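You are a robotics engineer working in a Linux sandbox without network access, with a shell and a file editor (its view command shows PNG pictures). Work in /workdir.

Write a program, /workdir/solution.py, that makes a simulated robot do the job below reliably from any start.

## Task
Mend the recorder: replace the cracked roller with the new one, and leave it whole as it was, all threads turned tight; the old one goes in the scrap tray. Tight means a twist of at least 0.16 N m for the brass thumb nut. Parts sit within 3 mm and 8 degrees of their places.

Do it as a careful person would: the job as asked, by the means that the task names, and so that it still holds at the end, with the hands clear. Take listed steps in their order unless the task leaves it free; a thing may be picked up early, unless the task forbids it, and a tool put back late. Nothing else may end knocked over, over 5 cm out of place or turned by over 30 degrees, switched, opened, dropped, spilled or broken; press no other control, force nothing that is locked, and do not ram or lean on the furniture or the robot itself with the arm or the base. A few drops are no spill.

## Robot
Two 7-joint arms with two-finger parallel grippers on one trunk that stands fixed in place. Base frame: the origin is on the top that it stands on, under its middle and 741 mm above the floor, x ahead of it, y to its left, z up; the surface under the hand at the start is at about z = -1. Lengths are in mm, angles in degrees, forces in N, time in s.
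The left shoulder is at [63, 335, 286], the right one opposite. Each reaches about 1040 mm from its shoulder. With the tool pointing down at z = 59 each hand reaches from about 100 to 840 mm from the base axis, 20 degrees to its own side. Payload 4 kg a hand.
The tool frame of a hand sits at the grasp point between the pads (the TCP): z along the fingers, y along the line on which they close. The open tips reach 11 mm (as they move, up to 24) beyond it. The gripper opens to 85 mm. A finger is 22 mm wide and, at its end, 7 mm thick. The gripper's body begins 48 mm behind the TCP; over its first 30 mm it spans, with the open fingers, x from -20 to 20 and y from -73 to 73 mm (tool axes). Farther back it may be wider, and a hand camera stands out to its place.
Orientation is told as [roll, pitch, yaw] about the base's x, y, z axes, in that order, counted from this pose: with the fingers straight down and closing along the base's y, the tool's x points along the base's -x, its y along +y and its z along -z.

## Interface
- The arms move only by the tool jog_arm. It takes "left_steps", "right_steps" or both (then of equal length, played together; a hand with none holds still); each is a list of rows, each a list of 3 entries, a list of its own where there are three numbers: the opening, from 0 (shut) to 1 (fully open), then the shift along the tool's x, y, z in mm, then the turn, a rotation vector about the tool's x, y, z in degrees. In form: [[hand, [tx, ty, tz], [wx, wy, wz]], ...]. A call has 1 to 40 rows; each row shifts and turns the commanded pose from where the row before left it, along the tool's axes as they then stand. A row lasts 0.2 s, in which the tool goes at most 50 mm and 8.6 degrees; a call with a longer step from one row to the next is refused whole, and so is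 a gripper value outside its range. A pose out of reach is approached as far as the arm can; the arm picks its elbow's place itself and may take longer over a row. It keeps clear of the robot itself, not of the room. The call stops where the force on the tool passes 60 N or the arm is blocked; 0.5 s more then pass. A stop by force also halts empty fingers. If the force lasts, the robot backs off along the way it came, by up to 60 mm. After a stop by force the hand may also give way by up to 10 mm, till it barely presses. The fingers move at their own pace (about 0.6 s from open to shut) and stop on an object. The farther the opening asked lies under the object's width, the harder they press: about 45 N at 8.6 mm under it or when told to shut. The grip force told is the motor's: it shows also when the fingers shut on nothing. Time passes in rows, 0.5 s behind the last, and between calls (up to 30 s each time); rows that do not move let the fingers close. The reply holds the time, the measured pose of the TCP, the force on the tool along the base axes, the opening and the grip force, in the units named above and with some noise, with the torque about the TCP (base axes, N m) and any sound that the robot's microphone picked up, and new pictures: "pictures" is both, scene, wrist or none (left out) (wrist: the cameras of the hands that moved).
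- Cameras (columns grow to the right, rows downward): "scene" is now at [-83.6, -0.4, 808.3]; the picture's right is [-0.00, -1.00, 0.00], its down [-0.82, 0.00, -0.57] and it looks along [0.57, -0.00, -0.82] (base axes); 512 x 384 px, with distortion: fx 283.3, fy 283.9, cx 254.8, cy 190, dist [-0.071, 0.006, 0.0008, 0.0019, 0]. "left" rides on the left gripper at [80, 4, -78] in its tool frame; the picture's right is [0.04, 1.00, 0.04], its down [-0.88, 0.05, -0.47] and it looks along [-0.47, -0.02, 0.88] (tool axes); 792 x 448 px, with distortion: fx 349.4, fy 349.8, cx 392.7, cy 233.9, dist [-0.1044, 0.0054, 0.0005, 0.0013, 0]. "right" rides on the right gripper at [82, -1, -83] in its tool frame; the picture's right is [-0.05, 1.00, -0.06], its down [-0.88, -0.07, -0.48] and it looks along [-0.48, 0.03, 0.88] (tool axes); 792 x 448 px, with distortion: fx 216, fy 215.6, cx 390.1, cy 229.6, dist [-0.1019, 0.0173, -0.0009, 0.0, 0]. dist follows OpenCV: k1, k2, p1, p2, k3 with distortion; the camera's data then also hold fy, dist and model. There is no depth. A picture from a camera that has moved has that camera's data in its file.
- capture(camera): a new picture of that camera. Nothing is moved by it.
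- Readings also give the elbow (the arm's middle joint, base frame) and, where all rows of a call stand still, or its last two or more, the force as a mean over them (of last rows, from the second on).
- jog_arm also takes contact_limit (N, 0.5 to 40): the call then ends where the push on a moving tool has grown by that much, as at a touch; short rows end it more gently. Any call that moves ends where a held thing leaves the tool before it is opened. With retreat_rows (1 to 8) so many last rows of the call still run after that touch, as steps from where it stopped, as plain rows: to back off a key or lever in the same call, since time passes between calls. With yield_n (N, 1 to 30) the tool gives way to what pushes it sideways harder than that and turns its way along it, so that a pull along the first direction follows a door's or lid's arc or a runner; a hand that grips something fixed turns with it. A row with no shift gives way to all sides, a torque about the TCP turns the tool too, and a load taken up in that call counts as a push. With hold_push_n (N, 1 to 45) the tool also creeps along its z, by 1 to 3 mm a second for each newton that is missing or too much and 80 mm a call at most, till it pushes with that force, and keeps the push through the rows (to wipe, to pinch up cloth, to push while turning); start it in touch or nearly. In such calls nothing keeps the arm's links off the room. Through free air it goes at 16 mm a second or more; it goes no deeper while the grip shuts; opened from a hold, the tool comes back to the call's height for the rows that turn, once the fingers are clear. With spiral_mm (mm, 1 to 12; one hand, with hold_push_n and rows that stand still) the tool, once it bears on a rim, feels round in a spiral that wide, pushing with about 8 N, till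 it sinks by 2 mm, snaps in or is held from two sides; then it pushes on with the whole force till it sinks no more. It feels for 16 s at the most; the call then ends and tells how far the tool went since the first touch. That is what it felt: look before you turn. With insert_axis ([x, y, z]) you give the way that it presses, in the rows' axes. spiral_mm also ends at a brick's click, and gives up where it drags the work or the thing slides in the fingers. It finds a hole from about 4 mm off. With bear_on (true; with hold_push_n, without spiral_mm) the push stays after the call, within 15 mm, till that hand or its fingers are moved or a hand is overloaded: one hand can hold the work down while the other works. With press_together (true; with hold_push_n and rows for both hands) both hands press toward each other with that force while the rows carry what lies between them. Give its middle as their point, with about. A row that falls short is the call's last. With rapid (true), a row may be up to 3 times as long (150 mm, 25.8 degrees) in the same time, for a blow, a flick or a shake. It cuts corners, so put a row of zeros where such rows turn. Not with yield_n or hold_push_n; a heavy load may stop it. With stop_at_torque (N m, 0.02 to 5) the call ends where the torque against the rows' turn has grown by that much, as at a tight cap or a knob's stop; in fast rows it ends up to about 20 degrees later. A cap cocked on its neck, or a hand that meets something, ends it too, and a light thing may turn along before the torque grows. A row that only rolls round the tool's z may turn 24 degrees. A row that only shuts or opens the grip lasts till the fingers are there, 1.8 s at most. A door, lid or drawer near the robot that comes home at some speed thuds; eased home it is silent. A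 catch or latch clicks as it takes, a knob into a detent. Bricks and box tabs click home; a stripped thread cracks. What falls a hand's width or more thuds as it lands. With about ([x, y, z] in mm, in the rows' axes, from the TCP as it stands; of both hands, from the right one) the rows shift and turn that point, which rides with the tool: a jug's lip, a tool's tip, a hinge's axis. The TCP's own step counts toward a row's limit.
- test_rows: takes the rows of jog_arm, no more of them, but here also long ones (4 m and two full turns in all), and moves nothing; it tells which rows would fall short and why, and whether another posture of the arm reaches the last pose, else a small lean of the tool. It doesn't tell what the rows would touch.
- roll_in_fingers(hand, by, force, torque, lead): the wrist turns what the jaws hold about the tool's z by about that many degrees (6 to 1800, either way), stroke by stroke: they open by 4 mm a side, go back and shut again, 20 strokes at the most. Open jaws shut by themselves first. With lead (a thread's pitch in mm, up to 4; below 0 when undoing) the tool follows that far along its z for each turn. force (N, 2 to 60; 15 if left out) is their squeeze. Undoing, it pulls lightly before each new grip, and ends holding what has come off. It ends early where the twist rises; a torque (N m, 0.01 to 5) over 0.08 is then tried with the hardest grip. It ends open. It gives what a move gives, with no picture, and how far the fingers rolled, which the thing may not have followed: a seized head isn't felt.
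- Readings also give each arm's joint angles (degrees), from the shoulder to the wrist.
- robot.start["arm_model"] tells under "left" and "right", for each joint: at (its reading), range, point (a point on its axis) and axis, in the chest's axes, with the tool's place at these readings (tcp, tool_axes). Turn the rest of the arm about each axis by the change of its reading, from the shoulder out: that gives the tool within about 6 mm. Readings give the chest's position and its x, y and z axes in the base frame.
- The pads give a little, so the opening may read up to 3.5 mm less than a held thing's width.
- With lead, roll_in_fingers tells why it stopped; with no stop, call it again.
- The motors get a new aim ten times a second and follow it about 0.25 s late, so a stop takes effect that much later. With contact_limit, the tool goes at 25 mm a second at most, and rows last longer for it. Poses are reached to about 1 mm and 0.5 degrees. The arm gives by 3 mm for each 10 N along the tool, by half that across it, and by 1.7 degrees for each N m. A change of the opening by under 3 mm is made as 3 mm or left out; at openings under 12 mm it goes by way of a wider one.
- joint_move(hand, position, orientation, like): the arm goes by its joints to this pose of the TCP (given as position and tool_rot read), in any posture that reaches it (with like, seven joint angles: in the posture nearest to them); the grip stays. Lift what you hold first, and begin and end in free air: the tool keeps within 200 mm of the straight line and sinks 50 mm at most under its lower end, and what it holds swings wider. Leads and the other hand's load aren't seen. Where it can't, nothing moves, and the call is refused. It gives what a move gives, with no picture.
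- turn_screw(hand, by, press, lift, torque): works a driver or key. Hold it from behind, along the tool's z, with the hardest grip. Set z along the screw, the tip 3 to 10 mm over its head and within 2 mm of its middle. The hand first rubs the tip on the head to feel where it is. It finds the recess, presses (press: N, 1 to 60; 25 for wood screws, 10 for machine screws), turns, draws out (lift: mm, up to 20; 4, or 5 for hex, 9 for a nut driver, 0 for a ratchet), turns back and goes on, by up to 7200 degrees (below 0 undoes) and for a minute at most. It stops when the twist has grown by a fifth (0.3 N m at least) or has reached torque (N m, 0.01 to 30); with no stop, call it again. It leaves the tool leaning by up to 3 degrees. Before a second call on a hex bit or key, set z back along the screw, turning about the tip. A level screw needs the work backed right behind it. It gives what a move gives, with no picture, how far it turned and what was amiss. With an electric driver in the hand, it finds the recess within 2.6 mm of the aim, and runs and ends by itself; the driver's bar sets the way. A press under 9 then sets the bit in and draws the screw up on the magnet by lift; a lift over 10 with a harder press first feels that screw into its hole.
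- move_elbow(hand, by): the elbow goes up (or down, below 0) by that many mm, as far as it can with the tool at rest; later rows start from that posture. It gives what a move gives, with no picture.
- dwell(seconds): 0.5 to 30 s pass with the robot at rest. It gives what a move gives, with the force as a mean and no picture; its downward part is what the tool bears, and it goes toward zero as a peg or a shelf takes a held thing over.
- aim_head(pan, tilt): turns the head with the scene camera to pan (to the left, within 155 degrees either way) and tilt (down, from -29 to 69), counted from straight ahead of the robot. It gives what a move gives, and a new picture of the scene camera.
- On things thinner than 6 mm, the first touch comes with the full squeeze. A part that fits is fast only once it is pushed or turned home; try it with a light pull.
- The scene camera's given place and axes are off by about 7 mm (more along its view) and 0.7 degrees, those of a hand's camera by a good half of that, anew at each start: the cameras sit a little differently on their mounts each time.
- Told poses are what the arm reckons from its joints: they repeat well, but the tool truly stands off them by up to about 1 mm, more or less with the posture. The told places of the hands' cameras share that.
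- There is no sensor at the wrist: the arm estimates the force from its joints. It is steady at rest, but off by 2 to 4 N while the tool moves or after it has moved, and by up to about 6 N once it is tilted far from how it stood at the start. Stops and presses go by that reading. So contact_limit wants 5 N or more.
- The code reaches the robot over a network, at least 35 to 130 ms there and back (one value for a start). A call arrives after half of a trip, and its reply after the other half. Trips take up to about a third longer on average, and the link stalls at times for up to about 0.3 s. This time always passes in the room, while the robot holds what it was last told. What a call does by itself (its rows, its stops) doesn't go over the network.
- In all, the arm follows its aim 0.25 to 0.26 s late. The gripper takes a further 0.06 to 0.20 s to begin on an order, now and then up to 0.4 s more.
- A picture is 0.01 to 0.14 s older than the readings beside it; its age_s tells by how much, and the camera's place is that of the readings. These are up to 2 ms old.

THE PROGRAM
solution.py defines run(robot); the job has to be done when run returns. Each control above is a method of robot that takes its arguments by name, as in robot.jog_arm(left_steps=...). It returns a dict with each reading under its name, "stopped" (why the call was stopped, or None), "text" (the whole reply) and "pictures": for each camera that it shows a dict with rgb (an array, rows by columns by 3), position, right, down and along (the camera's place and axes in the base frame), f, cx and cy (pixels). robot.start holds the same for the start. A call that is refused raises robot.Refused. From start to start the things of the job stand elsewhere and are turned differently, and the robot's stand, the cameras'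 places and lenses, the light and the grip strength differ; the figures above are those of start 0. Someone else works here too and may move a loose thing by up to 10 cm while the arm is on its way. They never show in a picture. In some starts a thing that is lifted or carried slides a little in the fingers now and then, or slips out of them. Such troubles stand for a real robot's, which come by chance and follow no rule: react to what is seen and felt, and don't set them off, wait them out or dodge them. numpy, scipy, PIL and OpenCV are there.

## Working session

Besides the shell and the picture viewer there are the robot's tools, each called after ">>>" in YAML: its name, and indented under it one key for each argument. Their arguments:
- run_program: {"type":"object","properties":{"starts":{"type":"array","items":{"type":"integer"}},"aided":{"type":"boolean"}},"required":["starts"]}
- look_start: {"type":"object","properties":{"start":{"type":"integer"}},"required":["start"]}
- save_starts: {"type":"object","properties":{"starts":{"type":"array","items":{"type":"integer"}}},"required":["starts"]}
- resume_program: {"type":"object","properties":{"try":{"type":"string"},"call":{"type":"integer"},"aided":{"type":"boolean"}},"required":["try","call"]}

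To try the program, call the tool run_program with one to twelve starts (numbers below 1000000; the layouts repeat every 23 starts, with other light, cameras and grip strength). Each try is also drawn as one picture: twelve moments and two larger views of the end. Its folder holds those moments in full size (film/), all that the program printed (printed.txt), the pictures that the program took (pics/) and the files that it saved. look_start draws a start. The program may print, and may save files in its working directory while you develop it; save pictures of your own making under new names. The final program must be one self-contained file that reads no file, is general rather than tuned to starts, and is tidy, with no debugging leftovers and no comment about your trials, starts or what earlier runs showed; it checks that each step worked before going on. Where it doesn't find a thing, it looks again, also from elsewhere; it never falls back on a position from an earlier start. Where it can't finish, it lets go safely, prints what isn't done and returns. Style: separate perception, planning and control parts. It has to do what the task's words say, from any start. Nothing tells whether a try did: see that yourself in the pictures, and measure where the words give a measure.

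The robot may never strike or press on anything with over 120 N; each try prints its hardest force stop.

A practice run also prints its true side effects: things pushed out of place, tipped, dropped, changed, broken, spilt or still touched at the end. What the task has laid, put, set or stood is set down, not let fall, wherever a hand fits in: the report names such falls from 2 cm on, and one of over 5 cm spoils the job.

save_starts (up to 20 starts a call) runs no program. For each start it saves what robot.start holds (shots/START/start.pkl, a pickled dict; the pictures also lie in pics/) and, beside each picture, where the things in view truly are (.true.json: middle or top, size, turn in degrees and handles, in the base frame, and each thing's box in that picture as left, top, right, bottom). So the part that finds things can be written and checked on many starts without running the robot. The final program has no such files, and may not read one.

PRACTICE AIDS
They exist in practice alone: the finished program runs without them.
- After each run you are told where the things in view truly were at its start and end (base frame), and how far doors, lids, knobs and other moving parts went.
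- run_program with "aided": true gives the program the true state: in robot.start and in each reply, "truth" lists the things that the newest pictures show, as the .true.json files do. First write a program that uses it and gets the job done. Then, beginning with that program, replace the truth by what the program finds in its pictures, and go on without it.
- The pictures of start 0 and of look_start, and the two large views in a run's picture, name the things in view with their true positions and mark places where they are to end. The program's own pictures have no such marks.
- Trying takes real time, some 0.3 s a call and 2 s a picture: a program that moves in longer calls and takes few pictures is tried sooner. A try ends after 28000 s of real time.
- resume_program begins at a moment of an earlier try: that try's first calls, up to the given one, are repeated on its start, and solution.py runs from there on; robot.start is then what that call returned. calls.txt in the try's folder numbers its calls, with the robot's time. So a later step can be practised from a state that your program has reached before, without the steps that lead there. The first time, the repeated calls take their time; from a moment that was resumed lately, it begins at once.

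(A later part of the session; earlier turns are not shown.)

```bash
cd /workdir && wc -l dev/src/*.py dev/hook.py && cat dev/src/a_head.py dev/src/b_perception.py
```

```text
  109 dev/src/a_head.py
  270 dev/src/b_perception.py
  199 dev/src/c_planning.py
  152 dev/src/d_control.py
  506 dev/src/e_job.py
   72 dev/hook.py
 1308 total
from typing import NamedTuple

import cv2
import numpy as np
from scipy.optimize import least_squares
from scipy.spatial.transform import Rotation

UP = np.array([0.0, 0.0, 1.0])


def heading(angle):
    """The level unit vector at this angle from the base's x."""
    return np.array([np.cos(np.radians(angle)), np.sin(np.radians(angle)), 0.0])


def bearing(vector):
    return np.degrees(np.arctan2(vector[1], vector[0]))


def wrap(angle):
    return (angle + 180.0) % 360.0 - 180.0


def at_height(point, z):
    return np.array([point[0], point[1], z], float)


def level_distance(a, b):
    return float(np.hypot(a[0] - b[0], a[1] - b[1]))


def tool_axes(attitude):
    """The tool's axes, as columns, at this [roll, pitch, yaw]."""
    return Rotation.from_euler("xyz", attitude, degrees=True).as_matrix() @ np.diag([-1.0, 1.0, -1.0])


class Frame:
    """A level frame on a thing: u along its yaw, v a quarter turn clockwise from that, w up."""

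    def __init__(self, origin, yaw=90.0, scale=1.0):
        self.origin, self.yaw, self.scale = np.array(origin, float), float(yaw), float(scale)
        self.axes = np.array([heading(yaw), heading(yaw - 90), UP])

    def to_base(self, local):
        return self.origin + self.scale * np.asarray(local, float) @ self.axes

    def to_local(self, point):
        return (np.asarray(point, float) - self.origin) @ self.axes.T / self.scale

    def at(self, u, v, w=0.0):
        return self.to_base([u, v, w])


class Grid:
    """A raster over a frame's plane; columns run along u and rows along v."""

    def __init__(self, frame, half_u, half_v, step):
        self.frame, self.step = frame, step
        self.half = np.round(np.array([half_u, half_v]) / step).astype(int)
        self.u, self.v = np.meshgrid(*(step * np.arange(-n, n + 1.0) for n in self.half))

    def points(self):
        return self.frame.to_base(np.dstack([self.u, self.v, np.zeros_like(self.u)]))

    def point(self, pixel):
        return self.frame.at(*((np.asarray(pixel, float) - self.half) * self.step))

    def pixels(self, points):
        return self.frame.to_local(points)[..., :2] / self.step + self.half


class Part(NamedTuple):
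    """A part of the recorder. Measures are in mm at scale 1, places in the recorder's frame."""
    name: str
    radius: float
    height: float
    depth: float  # how far the fingertips go down its side
    seat: tuple  # the middle of its top when it is fitted
    post: float  # the top of the spindle or stud that it goes on
    colour: tuple = None
    hub_colour: tuple = None
    bore: float = 3.0
    stretch: float = 0.0  # by how much each end lies beyond the radius


# The recorder's frame lies in the middle of the cover's top: u toward the keys, v away from the reels.
BRASS, RED, WHITE = (150, 108, 32), (165, 42, 38), (175, 168, 160)
LEFT_NUT = Part("left nut", 10.9, 12.0, 9.0, (52.4, 0.0, 12.2), 9.3, BRASS, BRASS)
RIGHT_NUT = LEFT_NUT._replace(name="right nut", seat=(-52.4, 0.0, 12.2))
COVER = Part("cover", 22.5, 39.4, 19.0, (0.0, 0.0, 0.0), 9.3, stretch=50.0)
CAP = Part("cap", 9.3, 10.1, 7.5, (17.2, 1.8, -5.8), -10.4, RED, RED, bore=0.0)
SPACER = Part("spacer", 7.3, 7.5, 5.5, (17.2, 1.8, -16.0), -10.4, WHITE, WHITE)
OLD_ROLLER = Part("cracked roller", 11.2, 11.2, 8.5, (17.2, 1.8, -23.5), -10.4, (140, 92, 62), (88, 72, 48))
NEW_ROLLER = OLD_ROLLER._replace(name="new roller", colour=(43, 38, 38), hub_colour=(150, 112, 60))
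NUTS = (LEFT_NUT, RIGHT_NUT)
HUB_RADIUS = 5.7

USUAL_SCALE = 1.025
MAT_W, DECK_W, BODY_V = -109.7, -39.4, -56.0
STRIPE_END, STRIPE_PITCH = 35.75, 7.5
STRIPE_CORNERS = np.array([[a * STRIPE_END, b * 1.5 * STRIPE_PITCH, 0] for a in (-1, 1) for b in (-1, 1)])
DECK_MARKS = np.array([[-111.0, 15.0, -37.0], [111.0, 15.0, -32.0]])  # the meter and the keys
TRAY_HALF, TRAY_HEIGHT, TRAY_FLOOR = (49.0, 40.0), 23.0, 4.0
BLOCK_HALF, BLOCK_HEIGHT, PIN_HEIGHT = (22.5, 22.5), 6.0, 14.0
MAT_COLOUR, TRAY_COLOUR, WOOD_COLOUR = (92, 90, 92), (185, 135, 42), (195, 140, 88)

FULL_OPENING = 85.0


# ======================================================================================================================
# Perception
# ======================================================================================================================

class View:
    """A picture with the place and the lens of its camera."""

    def __init__(self, picture, tool=np.eye(3), bias=0.0):
        self.rgb = np.asarray(picture["rgb"], np.float32)
        self.tool = tool
        self.told_position = np.array(picture["position"], float) - bias
        self.told_axes = Rotation.from_matrix([picture["right"], picture["down"], picture["along"]]).as_matrix()
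        self.focal = np.array([picture["f"], picture.get("fy", picture["f"])], float)
        self.centre = np.array([picture["cx"], picture["cy"]], float)
        self.dist = np.array(picture.get("dist", np.zeros(5)), float)
        self.mount(np.zeros(6))

    def mount(self, error):
        """Corrects the camera's told pose by a shift and a turn in the tool's axes."""
        self.position = self.told_position + self.tool @ error[:3]
        self.axes = self.told_axes @ Rotation.from_rotvec(self.tool @ error[3:], degrees=True).as_matrix().T
        return self

    def project(self, points):
        """The pixels of base points; those outside the lens's field land far off the picture."""
        seen = (np.asarray(points, float) - self.position) @ self.axes.T
        depth = np.maximum(seen[..., 2], 1.0)
        x, y = seen[..., 0] / depth, seen[..., 1] / depth
        k1, k2, p1, p2, k3 = self.dist
        r = x * x + y * y
        gain = 1 + r * (k1 + r * (k2 + r * k3))
        bent = np.stack([x * gain + 2 * p1 * x * y + p2 * (r + 2 * x * x),
                         y * gain + p1 * (r + 2 * y * y) + 2 * p2 * x * y], -1)
        in_field = (r < 9) & (1 + r * (3 * k1 + r * (5 * k2 + r * 7 * k3)) > 0.1)
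        return np.where(in_field[..., None], bent * self.focal + self.centre, -1000.0)

    def sees(self, points):
        pixels = self.project(points)
        return np.all((pixels >= 1) & (pixels <= np.array(self.rgb.shape[1::-1]) - 2), -1)

    def sample(self, points, image=None):
        """The picture's values at a two-dimensional array of base points."""
        pixels = self.project(points).astype(np.float32)
        return cv2.remap(self.rgb if image is None else image, pixels, None, cv2.INTER_LINEAR,
                         borderMode=cv2.BORDER_REPLICATE)


def tones(rgb):
    """Brightness, redness and yellowness as logarithms, so that the light's strength and cast only add to them."""
    r, g, b = np.moveaxis(np.log(np.asarray(rgb, np.float32) + 8.0), -1, 0)
    return np.stack([(r + 2 * g + b) / 4, 2 * (r - g), 2 * (g - b)], -1)


def resembles(seen, colour):
    """Whether seen tones can be this colour, under another light and with another saturation."""
    model = tones(colour)
    gain = np.clip(seen[..., 1:] @ model[1:] / (model[1:] @ model[1:]), 0.55, 1.6)
    return (abs(seen[..., 0] - model[0]) < 0.9) & (np.linalg.norm(seen[..., 1:] - gain[..., None] * model[1:], axis=-1) < 0.5)


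def matches(view, area, sketch, half, yaws, scale, least):
    """The frames within an area (a Grid) at which a sketch of this half size fits the picture, best first."""
    reach = scale * np.hypot(*half)
    patch = Grid(area.frame, reach, reach, area.step)
    points = Grid(area.frame, *((area.half + patch.half) * area.step), area.step).points()
    plan = tones(view.sample(points))
    plan[~view.sees(points)] = np.median(plan, (0, 1))
    layers = []
    for yaw in yaws:
        u, v, _ = np.moveaxis(Frame(area.frame.origin, yaw, scale).to_local(patch.points()), -1, 0)
        inside = ((abs(u) < half[0]) & (abs(v) < half[1])).astype(np.float32)
        model = cv2.GaussianBlur(tones(sketch(u, v)), (0, 0), 0.8)
        model = (model - model[inside > 0].mean(0)) * inside[..., None]
        sums = [cv2.matchTemplate(layer, inside, cv2.TM_CCORR) for layer in cv2.split(plan)]
        spread = cv2.matchTemplate((plan ** 2).sum(-1), inside, cv2.TM_CCORR) - sum(s * s for s in sums) / inside.sum()
        energy = (model ** 2).sum()
        layers.append(cv2.matchTemplate(plan, model, cv2.TM_CCORR) / np.sqrt(np.maximum(spread, 0.3 * energy) * energy))
    scores, turns = np.max(layers, 0), np.argmax(layers, 0)
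    for _ in range(12):
        _, score, _, pixel = cv2.minMaxLoc(scores)
        if score < least:
            return
        DEBUG['score'] = score  #DEV
        yield Frame(area.point(pixel), yaws[turns[pixel[::-1]]], scale)
        cv2.circle(scores, pixel, int(min(half) / area.step), -1, -1)


def canvas(u, colour):
    return np.full(u.shape + (3,), colour, np.float32)


def sketch_recorder(u, v):
    sketch = canvas(u, (100, 100, 105))
    sketch[(abs(u) < 132) & (abs(v) < 100)] = (190, 185, 180)
    for middle, colour in ((70, (160, 160, 160)), (-70, (160, 140, 130))):
        reel = np.hypot(u - middle, v + 43)
        sketch[reel < 50], sketch[reel < 20], sketch[reel < 7] = colour, 200, 70
    for left, right, colour in ((-128, -84, (215, 190, 135)), (78, 90, (160, 55, 45)), (115, 127, 60)):
        sketch[(u > left) & (u < right) & (abs(v - 69) < 15)] = colour
    sketch[(abs(u) < 66) & (abs(v - 55) < 27)] = 50
    sketch[(abs(u) < 35) & (abs(v - 55) < 12)] = 80
    return sketch


def stripes(u, v, blur):
    """How much of each point the cover's four stripes take up, when seen with this blur."""
    def band(x, half):
        return (np.tanh((x + half) / blur) - np.tanh((x - half) / blur)) / 2
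    return band(u, STRIPE_END) * sum(band(v - k * STRIPE_PITCH, 1.1) for k in (-1.5, -0.5, 0.5, 1.5))


def sketch_cover(u, v):
    return canvas(u, 55) + 100 * stripes(u, v, 0.8)[..., None]


def find_recorder(view, area):
    """The recorder's rough frame within an area at about its deck's height, or None."""
    for body in matches(view, area, sketch_recorder, (150, 115), range(0, 360, 4), USUAL_SCALE, 0.5):
        return Frame(body.at(0, -BODY_V, 30), body.yaw, body.scale)


def find_stripes(view, guess, radius, turn):
    """The corners of the cover's striped field, within a radius and a turn of a guess of its frame, or None."""
    yaws = guess.yaw + np.arange(-turn, turn + 1, 3)
    area = Grid(Frame(guess.origin), radius, radius, 1)
    rough = next(matches(view, area, sketch_cover, (41, 19), yaws, guess.scale, 0.45), None)
    if rough is None:
        return None
    field = Grid(rough, STRIPE_END + 4, 17, 0.5)
    light = view.sample(field.points()).min(-1).ravel()
    u, v = field.u.ravel(), field.v.ravel()

    def warp(p):
        return np.eye(2) + p[2:6].reshape(2, 2) / 30

    def misfit(p):
        pattern = stripes(*warp(p) @ [u - p[0], v - p[1]], p[6])
        terms = np.column_stack([pattern, pattern * u, pattern * u * u, pattern * v, np.ones_like(u), u, v])
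        return terms @ np.linalg.lstsq(terms, light, rcond=None)[0] - light

    fit = least_squares(misfit, [0, 0, 0, 0, 0, 0, 1.5], max_nfev=40)
    DEBUG['var'] = fit.fun.var() / light.var()  #DEV
    if fit.fun.var() > 0.25 * light.var() or not view.sees(field.points()).all():
        return None
    corners = np.linalg.solve(warp(fit.x), STRIPE_CORNERS[:, :2].T).T + fit.x[:2]
    return rough.to_base(np.c_[corners, np.zeros(4)])


def find_cover(view, guess, radius, turn):
    """The cover's frame, at the height and the scale of the guess, or None."""
    corners = find_stripes(view, guess, radius, turn)
    if corners is not None:
        return Frame(corners.mean(0), bearing(corners[2:].mean(0) - corners[:2].mean(0)), guess.scale)


def calibrate(views, guess, doubt):
    """A hand camera's mounting error, the cover's frame and the number of views that agree on them.

    doubt tells by how much the guess of the frame may be off in x, y, z, yaw and scale."""
    prior = best = np.r_[np.zeros(6), guess.origin, guess.yaw, guess.scale]
    spread = np.r_[4, 4, 6, 0.5, 0.5, 0.5, doubt]

    def offsets(p):
        corners = Frame(p[6:9], *p[9:]).to_base(STRIPE_CORNERS)
        return np.reshape([view.mount(p[:6]).project(corners) - pixels for view, pixels in sightings], (-1, 8))

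    for radius in (20, 5):
        found = [find_stripes(view.mount(best[:6]), Frame(best[6:9], *best[9:]), radius, 3) for view in views]
        sightings = [(view, view.project(corners)) for view, corners in zip(views, found) if corners is not None]
        best = least_squares(lambda p: np.r_[offsets(p).ravel(), 0.3 * (p - prior) / spread], best,
                             loss="soft_l1" if radius > 5 else "cauchy", f_scale=0.6).x
    DEBUG['off'] = abs(offsets(best)).max(1)  #DEV
    return best[:6], Frame(best[6:9], *best[9:]), int(np.sum(abs(offsets(best)).max(1) < 2))


def follow_recorder(view, guess, first_view, first_frame):
    """The recorder's frame, from where the meter and the keys now are against an earlier view of them, or None."""
    def find(mark):
        def sketch(u, v):
            return first_view.sample(first_frame.to_base(np.dstack([u, v, 0 * u]) + mark))
        area = Grid(Frame(guess.to_base(mark), guess.yaw), 18, 18, 0.25)
        return next(matches(view, area, sketch, (20, 20), [guess.yaw], guess.scale, 0.75), None)

    meter, keys = map(find, DECK_MARKS)
    if meter and keys and abs(level_distance(meter.origin, keys.origin) - level_distance(*guess.to_base(DECK_MARKS))) < 2:
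        middle = Frame((meter.origin + keys.origin) / 2, bearing(keys.origin - meter.origin), guess.scale)
        return Frame(middle.to_base(-DECK_MARKS.mean(0)), middle.yaw, middle.scale)


class Patch:
    """The piece of a picture around a round part, explained as face, hub, bore, side and ground."""

    def __init__(self, view, part, top, scale):
        self.part, self.scale, self.height = part, scale, top[2]
        pixel = np.linalg.norm(top - view.position) / view.focal[0]
        grid = Grid(Frame(top), part.radius + 16, part.radius + 16, max(0.7 * pixel, 0.5))
        points = grid.points()
        self.spots = points[..., :2]
        self.slopes = (points - view.position)[..., :2] / (view.position[2] - top[2])
        near = self.distances(top)[1] < part.radius + 2 + 2 * pixel
        self.spots, self.slopes, self.tones = self.spots[near], self.slopes[near], tones(view.sample(points)[near])
        self.ramps = np.column_stack([grid.u[near], grid.v[near]])
        self.sectors = np.maximum(1 - abs(wrap(bearing(self.ramps.T)[:, None] - np.arange(0, 360, 20))) / 20, 0)
        self.blur = 0.1 + 1.2 * pixel
        self.whole = view.sees(points[near]).all()

    def distances(self, top):
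        """How far each ray is from the part's axis: at its top, and at the nearest."""
        upper = (self.spots + self.slopes * (self.height - top[2]) - top[:2]) / self.scale
        run = self.slopes * self.part.height
        share = np.clip(-(upper * run).sum(-1) / ((run * run).sum(-1) + 1e-6), 0, 1)
        return np.linalg.norm(upper, axis=-1), np.linalg.norm(upper + share[..., None] * run, axis=-1)

    def explain(self, top):
        """The tones of the regions with the part's top here, and what that leaves unexplained."""
        upper, nearest = self.distances(top)
        bore, hub, face, body = [(1 + np.tanh(x[:, None] / self.blur)) / 2 for x in (
            self.part.bore - upper, HUB_RADIUS - upper, self.part.radius - upper, self.part.radius - nearest)]
        terms = np.hstack([face - hub, hub - bore, bore, body - face, face * self.ramps, (body - face) * self.ramps,
                           (1 - body) * self.sectors])
        contrast = self.tones - self.tones.mean(0)
        fitted = np.linalg.solve(terms.T @ terms + 0.1 * np.eye(terms.shape[1]), terms.T @ contrast)
        return fitted + self.tones.mean(0), (terms @ fitted - contrast).ravel() / np.linalg.norm(contrast)

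    def shows_part(self, top):
        found, rest = self.explain(top)
        face, hub = found[:2] - tones([self.part.colour, self.part.hub_colour])
        outline = np.mean(np.linalg.norm(found[8:] - found[0], axis=1) > 0.2)
        bored = not self.part.bore or found[2, 0] < found[1, 0] - 0.2
        DEBUG['part'] = (face, hub - face, round(float(rest @ rest), 2), round(outline, 2), round(float(found[2, 0] - found[1, 0]), 2))  #DEV
        return bool(self.whole and rest @ rest < 0.25 and outline > 0.65 and bored
                    and resembles(found[0], self.part.colour) and np.all(abs(hub - face) < [0.9, 0.6, 0.7]))


def fit_part(views, part, top, scale):
    """The middle of the top of a part that stands near this guess, or None. One view keeps the guessed height."""
    count = min(len(views) + 1, 3)
    for _ in range(2):
        patches = [Patch(view, part, top, scale) for view in views]
        fit = least_squares(lambda d: np.concatenate([p.explain(top + np.r_[d, 0][:3])[1] for p in patches]),
                            np.zeros(count), bounds=(-8, 8), diff_step=1e-3, xtol=1e-3, max_nfev=20)
        top = top + np.r_[fit.x, 0][:3]
    return top if all(patch.shows_part(top) for patch in patches) else None


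def find_parts(view, part, area, scale):
    """The tops of all parts of this kind that stand in an area at the height of their tops."""
    def sketch(u, v):
        drawing, reach = canvas(u, MAT_COLOUR), np.hypot(u, v)
        for radius, colour in ((part.radius, part.colour), (HUB_RADIUS, part.hub_colour), (part.bore, 40)):
            drawing[reach < radius] = colour
        return drawing

    for rough in matches(view, area, sketch, (part.radius + 3,) * 2, [90], scale, 0.4):
        top = fit_part([view], part, rough.origin, scale)
        if top is not None:
            yield top


def find_slab(view, area, half, colour, scale):
    """The frame of a thing with a plain oblong outline, the tray or the wooden block, or None."""
    def sketch(u, v):
        return np.where(((abs(u) < half[0]) & (abs(v) < half[1]))[..., None], colour, MAT_COLOUR)

    for frame in matches(view, area, sketch, np.add(half, 9), range(0, 180, 6), scale, 0.55):
        inside = Grid(frame, *half, 4).points()
        if view.sees(inside).all() and resembles(tones(np.median(view.sample(inside), (0, 1))), colour):
            return frame
```

```bash
cd /workdir && cat dev/src/c_planning.py dev/src/d_control.py
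```

```text
# ======================================================================================================================
# Planning
# ======================================================================================================================

class Pose(NamedTuple):
    position: np.ndarray
    attitude: tuple

    def raised(self, by):
        return Pose(self.position + by * UP, self.attitude)


def tip_length(opening):
    """How far the fingertips reach beyond the TCP."""
    return np.interp(opening, [0, 14, 22, 32, 45, 60, 85], [24.0, 24.4, 24.1, 23.3, 21.9, 18.9, 11.1])


def hand_outline(pose, opening):
    """Points on the fingers, the gripper's body and the camera."""
    inner = opening / 2
    profile = [(11, inner, 0), (11, inner + 7, 0), (11, inner + 14, 8), (11, inner + 16, 32), (20, inner + 32, 50),
               (20, 72, 80), (38, 45, 110)]
    points = [(x * half_x, side * y, up) for a, b in zip(profile, profile[1:]) for half_x, y, up in np.linspace(a, b, 4)
              for x in np.linspace(-1, 1, 7) for side in (-1, 1)]
    points += [(x, y, 88) for x in (60, 85, 110) for y in (-25, 0, 25)]
    return pose.position + (np.array(points) * [1, 1, -1] + tip_length(opening) * UP) @ tool_axes(pose.attitude).T


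class Arm:
    """What one arm can reach, and where it has to go to see something."""

    def __init__(self, model, chest, camera):
        shoulder, elbow, wrist = np.array(model["point"], float)[1::2]
        self.shoulder = shoulder + chest
        self.sign = np.sign(shoulder[1])
        self.span = np.linalg.norm(elbow - shoulder) + np.linalg.norm(wrist - elbow) - 15
        self.hand_length = np.linalg.norm(model["tcp"] - wrist)
        self.camera = camera

    def spare_reach(self, position, attitude=(0, 0, 0)):
        wrist = position - self.hand_length * tool_axes(attitude)[:, 2]
        return self.span - np.linalg.norm(wrist - self.shoulder)

    def reaches(self, pose):
        return self.spare_reach(*pose) > 0 and abs(self.twist(pose.position, pose.attitude[2])) < 140

    def easy_yaw(self, position):
        """The yaw at which the last joint stands in the middle of its range."""
        return bearing(position - self.shoulder) + 180

    def twist(self, position, yaw):
        return wrap(yaw - self.easy_yaw(position))

    def posture(self, position, yaw, elbow_out=False):
        """Rough joint angles for a pose, with the elbow up or swung outward."""
        turn, twist = -self.sign * bearing(position - self.shoulder), -self.sign * self.twist(position, yaw)
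        if elbow_out:
            return [float(turn - 55), 50, -75, 95, 20, 60, float(twist)]
        return [float(turn), 30, 0, 75, 0, 75, float(twist)]

    def viewpoint(self, target, yaw, height, ahead=0.25, aside=0.0):
        """The pose in which the camera, from this height, sees the target at these slopes ahead of and beside it."""
        camera = target + height * (UP - ahead * heading(yaw) - aside * heading(yaw + 90))
        return Pose(camera - tool_axes([0, 0, yaw]) @ self.camera, (0, 0, yaw))

    def overview(self, target, distance):
        """A pose in which the camera is aimed at the target, as steeply as the arm's reach allows."""
        yaw = self.easy_yaw(target)
        for slant in range(-5, 60, 5):
            attitude = (0, 25 + slant, yaw)
            camera = target + distance * (np.cos(np.radians(slant)) * UP + np.sin(np.radians(slant)) * heading(yaw))
            pose = Pose(camera - tool_axes(attitude) @ self.camera, attitude)
            if self.spare_reach(*pose) > 10:
                return pose


class Solid(NamedTuple):
    """An upright block with rounded corners; its frame lies in the middle of its top."""
    frame: Frame
    half: tuple = (0.0, 0.0)
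    rounding: float = 0.0

    def gaps(self, points):
        local = self.frame.to_local(points)
        level = np.linalg.norm(np.maximum(abs(local[..., :2]) - self.half, 0), axis=-1) - self.rounding
        return np.maximum(level, local[..., 2])


class Bench:
    """What is known about where things are."""

    BUILT_IN = [((0, BODY_V, DECK_W), (138, 105), 3),  # case
                ((70, -98, -23), (0, 0), 60), ((-70, -98, -23), (0, 0), 60),  # reels
                ((102, 15, -29), (25, 15), 1),  # keys
                ((-25, -8, -24), (12, 5), 2), ((16, -14, -22), (0, 0), 2),  # heads and capstan
                *(((*part.seat[:2], part.post), (0, 0), 3) for part in (*NUTS, CAP))]

    def __init__(self, recorder):
        self.recorder = recorder
        self.fitted = {*NUTS, COVER, CAP, SPACER, OLD_ROLLER}
        self.loose = {}
        self.tray = self.block = None
        self.mat = Grid(Frame(recorder.at(0, -30, MAT_W), recorder.yaw), 360, 125, 4)
        self.bare = np.zeros(self.mat.u.shape, bool)

    scale = property(lambda self: self.recorder.scale)
    mat_z = property(lambda self: self.recorder.at(0, 0, MAT_W)[2])
    safe_z = property(lambda self: self.recorder.at(0, 0, 62)[2])

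    def seat(self, part):
        return Frame(self.recorder.to_base(part.seat), self.recorder.yaw, self.scale)

    def place(self, part):
        return self.seat(part) if part in self.fitted else self.loose.get(part)

    def standing(self, part, point, yaw=None):
        """The frame that a part has when it stands on the mat at this point."""
        top = at_height(point, self.mat_z + part.height * self.scale)
        return Frame(top, self.recorder.yaw if yaw is None else yaw, self.scale)

    def near_block(self, part, point):
        return self.block is not None and Solid(self.block, BLOCK_HALF).gaps(at_height(point, self.mat_z)) < part.radius + 2

    def solids(self, but=None):
        solids = [Solid(Frame(self.recorder.to_base(top), self.recorder.yaw, self.scale), *shape)
                  for top, *shape in self.BUILT_IN]
        solids += [Solid(self.place(part), (part.stretch, 0), part.radius) for part in {*self.fitted, *self.loose} - {but}]
        for frame, half, height in ((self.tray, np.add(TRAY_HALF, 3), TRAY_HEIGHT), (self.block, BLOCK_HALF, BLOCK_HEIGHT),
                                    (self.block, (1, 1), PIN_HEIGHT)):
            if frame:
                solids.append(Solid(Frame(at_height(frame.origin, self.mat_z + height), frame.yaw, frame.scale), half, 1))
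        return solids

    def gaps(self, points, but=None):
        return np.min([solid.gaps(points) for solid in self.solids(but)], 0)

    def room(self, pose, opening, but=None):
        """The least gap between the hand and the things around it."""
        return self.gaps(hand_outline(pose, opening), but).min()

    def in_sight(self, eye, points):
        """Whether the recorder's case leaves points at the height of the mat visible."""
        share = (self.recorder.at(0, 0, DECK_W)[2] - points[..., 2:]) / (eye[2] - points[..., 2:])
        case = self.solids()[0]
        return (case.gaps(points) > 0) & (case.gaps(points + 0.99 * share * (eye - points)) > 0)

    def map_mat(self, view):
        points = self.mat.points()
        near = np.linalg.norm(points - view.position, axis=-1) < 1.5 * (view.position[2] - self.mat_z)
        self.bare |= (resembles(tones(view.sample(points)), MAT_COLOUR) & view.sees(points) & near
                      & self.in_sight(view.position, points))

    def opening(self, part):
        return 2 * part.radius * self.scale + (18 if part is COVER else 10)

    def grasp(self, part, top, yaw):
        """The upright pose that holds a part with its top here."""
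        return Pose(top + (tip_length(2 * part.radius) - part.depth * self.scale) * UP, (0, 0, yaw))

    def seat_grasp(self, part):
        return self.grasp(part, self.seat(part).origin, self.recorder.yaw + (0 if part is COVER else 120))

    def can_work(self, arm, point):
        return arm.spare_reach(at_height(point, self.safe_z)) > 0

    def best_grasp(self, arm, part):
        """The grasp on a loose part that leaves the hand most room and the camera a view, or None."""
        place, opening = self.loose[part], self.opening(part)

        def merit(pose, lifted):
            eye = pose.position + tool_axes(pose.attitude) @ arm.camera + 35 * UP
            rim = place.origin + (part.radius + 3) * np.array([heading(angle) for angle in range(0, 360, 45)])
            hidden = place.origin[2] < self.mat_z + 40 and not self.in_sight(eye, rim).all()
            room = self.room(pose, opening, part)
            if room > 0.5 and arm.reaches(pose):
                return min(room, 5) - 0.8 * lifted - 3 * hidden - abs(arm.twist(pose.position, pose.attitude[2])) / 200
            return -np.inf

        options = [(self.grasp(part, place.origin, yaw).raised(lifted), lifted)
                   for yaw in ([place.yaw] if part is COVER else range(0, 360, 10)) for lifted in (0, 2, 4)]
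        best = max(options, key=lambda option: merit(*option))
        return best[0] if np.isfinite(merit(*best)) else None

    def free_place(self, part, arms, grasp_at=None):
        """The nearest place on the bare mat where these arms can set the part down and take it up again, or None."""
        size = 2 * (np.array([part.radius, part.radius + part.stretch]) + 14) / self.mat.step
        bare = cv2.morphologyEx(self.bare.astype(np.uint8), cv2.MORPH_CLOSE, np.ones((3, 3)))
        points = self.mat.points()[cv2.erode(bare, np.ones(size.astype(int)), borderValue=0) > 0]
        ends = [points + side * part.stretch * heading(self.recorder.yaw) for side in (-1, 0, 1)]
        points = points[np.min([self.gaps(end, part) for end in ends], 0) > part.radius + (8 if part is COVER else 24)]
        for point in sorted(points, key=lambda p: level_distance(p, self.recorder.at(50 * arms[0].sign, 30))):
            place = self.standing(part, point)
            poses = [grasp_at(place.origin)] if grasp_at else []
            poses += [self.grasp(part, place.origin, place.yaw + turn) for turn in ([0] if part is COVER else [0, 90])]
            if (all(self.can_work(arm, point) for arm in arms)
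                    and all(self.room(pose, self.opening(part), part) > 8 for pose in poses)):
                return place


# ======================================================================================================================
# Control
# ======================================================================================================================

class Trouble(Exception):
    """A step that could not be done."""


class Lost(Exception):
    """The part is no longer in the fingers."""


class Hand:
    """Moves and senses with one arm."""

    def __init__(self, robot, side, readings):
        self.robot, self.side, self.readings = robot, side, readings
        self.opening = min(self.width, FULL_OPENING)
        self.mount, self.bias, self.tare, self.strain = np.zeros(6), np.zeros(3), np.zeros(3), np.zeros(3)
        self.held_width = None
        camera = self.axes.T @ (self.look().position - self.position)
        self.arm = Arm(robot.start["arm_model"][side], np.array(readings["chest position"], float), camera)
        self.rest = Pose(np.array([430.0, 450.0 * self.arm.sign, 380.0]), (0, 0, 180))

    def reading(self, name):
        return np.array(self.readings[f"{self.side}_{name}"], float)

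    position = property(lambda self: self.reading("position") - self.bias)
    attitude = property(lambda self: self.reading("tool_rot"))
    pose = property(lambda self: Pose(self.position, self.attitude))
    axes = property(lambda self: tool_axes(self.attitude))
    force = property(lambda self: self.reading("wrist_force") - self.tare)
    width = property(lambda self: float(self.reading("grip_width")))

    def note(self, reply):
        self.readings.update(reply)
        if self.held_width and self.width < self.held_width - 3:
            self.held_width = None
            raise Lost
        return reply

    def look(self):
        return View(self.robot.capture(camera=self.side)["pictures"][self.side], self.axes, self.bias).mount(self.mount)

    def row(self, shift=(0, 0, 0), turn=(0, 0, 0)):
        return [float(self.opening / FULL_OPENING), [float(x) for x in shift], [float(x) for x in turn]]

    def jog(self, rows, **options):
        for first in range(0, len(rows), 40):
            reply = self.note(self.robot.jog_arm(**{f"{self.side}_steps": rows[first:first + 40]}, **options))
            if reply["stopped"]:
                break
        return reply

    def turn_to(self, position, attitude):
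        """The change of attitude toward a pose, the way round that keeps the last joint in its range."""
        turn = np.subtract(attitude, self.attitude)
        turn[2] = (self.arm.twist(position, attitude[2]) + self.arm.easy_yaw(position)
                   - self.arm.twist(self.position, self.attitude[2]) - self.arm.easy_yaw(self.position))
        return turn

    def move(self, position, attitude, step=40.0):
        """Goes straight through free air to a pose."""
        start, turn, shift = self.attitude, self.turn_to(position, attitude), position - self.position
        count = int(max(np.linalg.norm(shift) / step, np.linalg.norm(turn) / 8)) + 1
        axes = [tool_axes(start + turn * k / count) for k in range(count + 1)]
        rows = [self.row(a.T @ shift / count, Rotation.from_matrix(a.T @ b).as_rotvec(degrees=True))
                for a, b in zip(axes, axes[1:])]
        reply = self.jog(rows + [self.row()])
        if np.linalg.norm(self.position - position) > 10:
            raise Trouble(f"the {self.side} hand fell short of its goal ({reply['stopped'] or 'out of reach'})")

    def settle(self, position, attitude):
        """Goes to a nearby pose as exactly as the arm can: its aim moves in steps of 1 mm and half a degree."""
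        for _ in range(3):
            shift, turn = position - self.position, wrap(attitude - self.attitude)
            if max(abs(shift)) < 0.6 and max(abs(turn)) < 0.45:
                break
            self.move(self.position + np.round(shift), self.attitude + np.round(2 * turn) / 2)

    def repose(self, position, attitude, elbow_out=False):
        """Goes to a pose by the joints, which also sets the elbow."""
        self.note(self.robot.joint_move(hand=self.side, position=[float(x) for x in position],
                                        orientation=[float(x) for x in wrap(np.array(attitude))],
                                        like=self.arm.posture(position, attitude[2], elbow_out)))

    def set_elbow(self, z):
        self.note(self.robot.move_elbow(hand=self.side, by=float(z - self.reading("elbow")[2])))

    def withdraw(self):
        if np.linalg.norm(self.position - self.rest.position) > 20:
            self.rise_to(min(self.rest.position[2], self.position[2] + 140))
            self.repose(*self.rest)

    def shift(self, vector, step=40.0, **options):
        count = int(np.linalg.norm(vector) / step) + 1
        return self.jog([self.row(self.axes.T @ vector / count)] * count, **options)

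    def roll(self, angle, step=23.5, **options):
        """Turns about the tool's z; a positive angle does a thread up."""
        count = int(abs(angle) / step) + 1
        return self.jog([self.row(turn=(0, 0, angle / count))] * count, **options)

    def rise_to(self, z, step=40.0):
        if z > self.position[2] + 1:
            self.shift((z - self.position[2]) * UP, step)

    def feel_to(self, z, step=1.5):
        """Goes up or down to z or till it meets something; tells whether it did. A touch has to be felt twice."""
        stop = np.inf
        while self.shift((z - self.position[2]) * UP, step, contact_limit=6)["stopped"]:
            if abs(self.position[2] - stop) < 0.5:
                return True
            stop, step = self.position[2], min(step, 1.5)
        return False

    def grip(self, opening):
        self.opening, self.held_width = float(np.clip(opening, 0, FULL_OPENING)), None
        self.jog([self.row()] * 2)

    def seize(self, width, squeeze=5.0):
        """Shuts on a thing of this width; tells whether it is there."""
        self.grip(width - squeeze)
        if abs(self.width - width) < 2.5:
            self.held_width = self.width
        return self.held_width is not None

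    def zero_force(self):
        self.jog([self.row()] * 3)
        self.tare, self.strain = self.reading("wrist_force"), np.zeros(3)

    def bear(self, load, sound=None):
        """Presses down on something firm with this load, or pulls on it below 0, and keeps side forces off it.

        Tells whether it gave way first or made the sound."""
        inward, start = heading(bearing(self.arm.shoulder - self.position)), self.position
        for _ in range(24):
            if self.force[2] / load > 1:
                break
            step = 0.25 * at_height(self.force, 0) - 2.5 * np.sign(load) * (UP - 0.25 * inward)
            self.strain += step
            reply = self.shift(step, 2.5)
            if abs(self.position[2] - start[2]) > 5 or f"heard: {sound}" in reply["text"]:
                return True
        return False

    def ease(self):
        """Takes the load off again."""
        self.shift(-self.strain, 8)
        self.strain = np.zeros(3)
```

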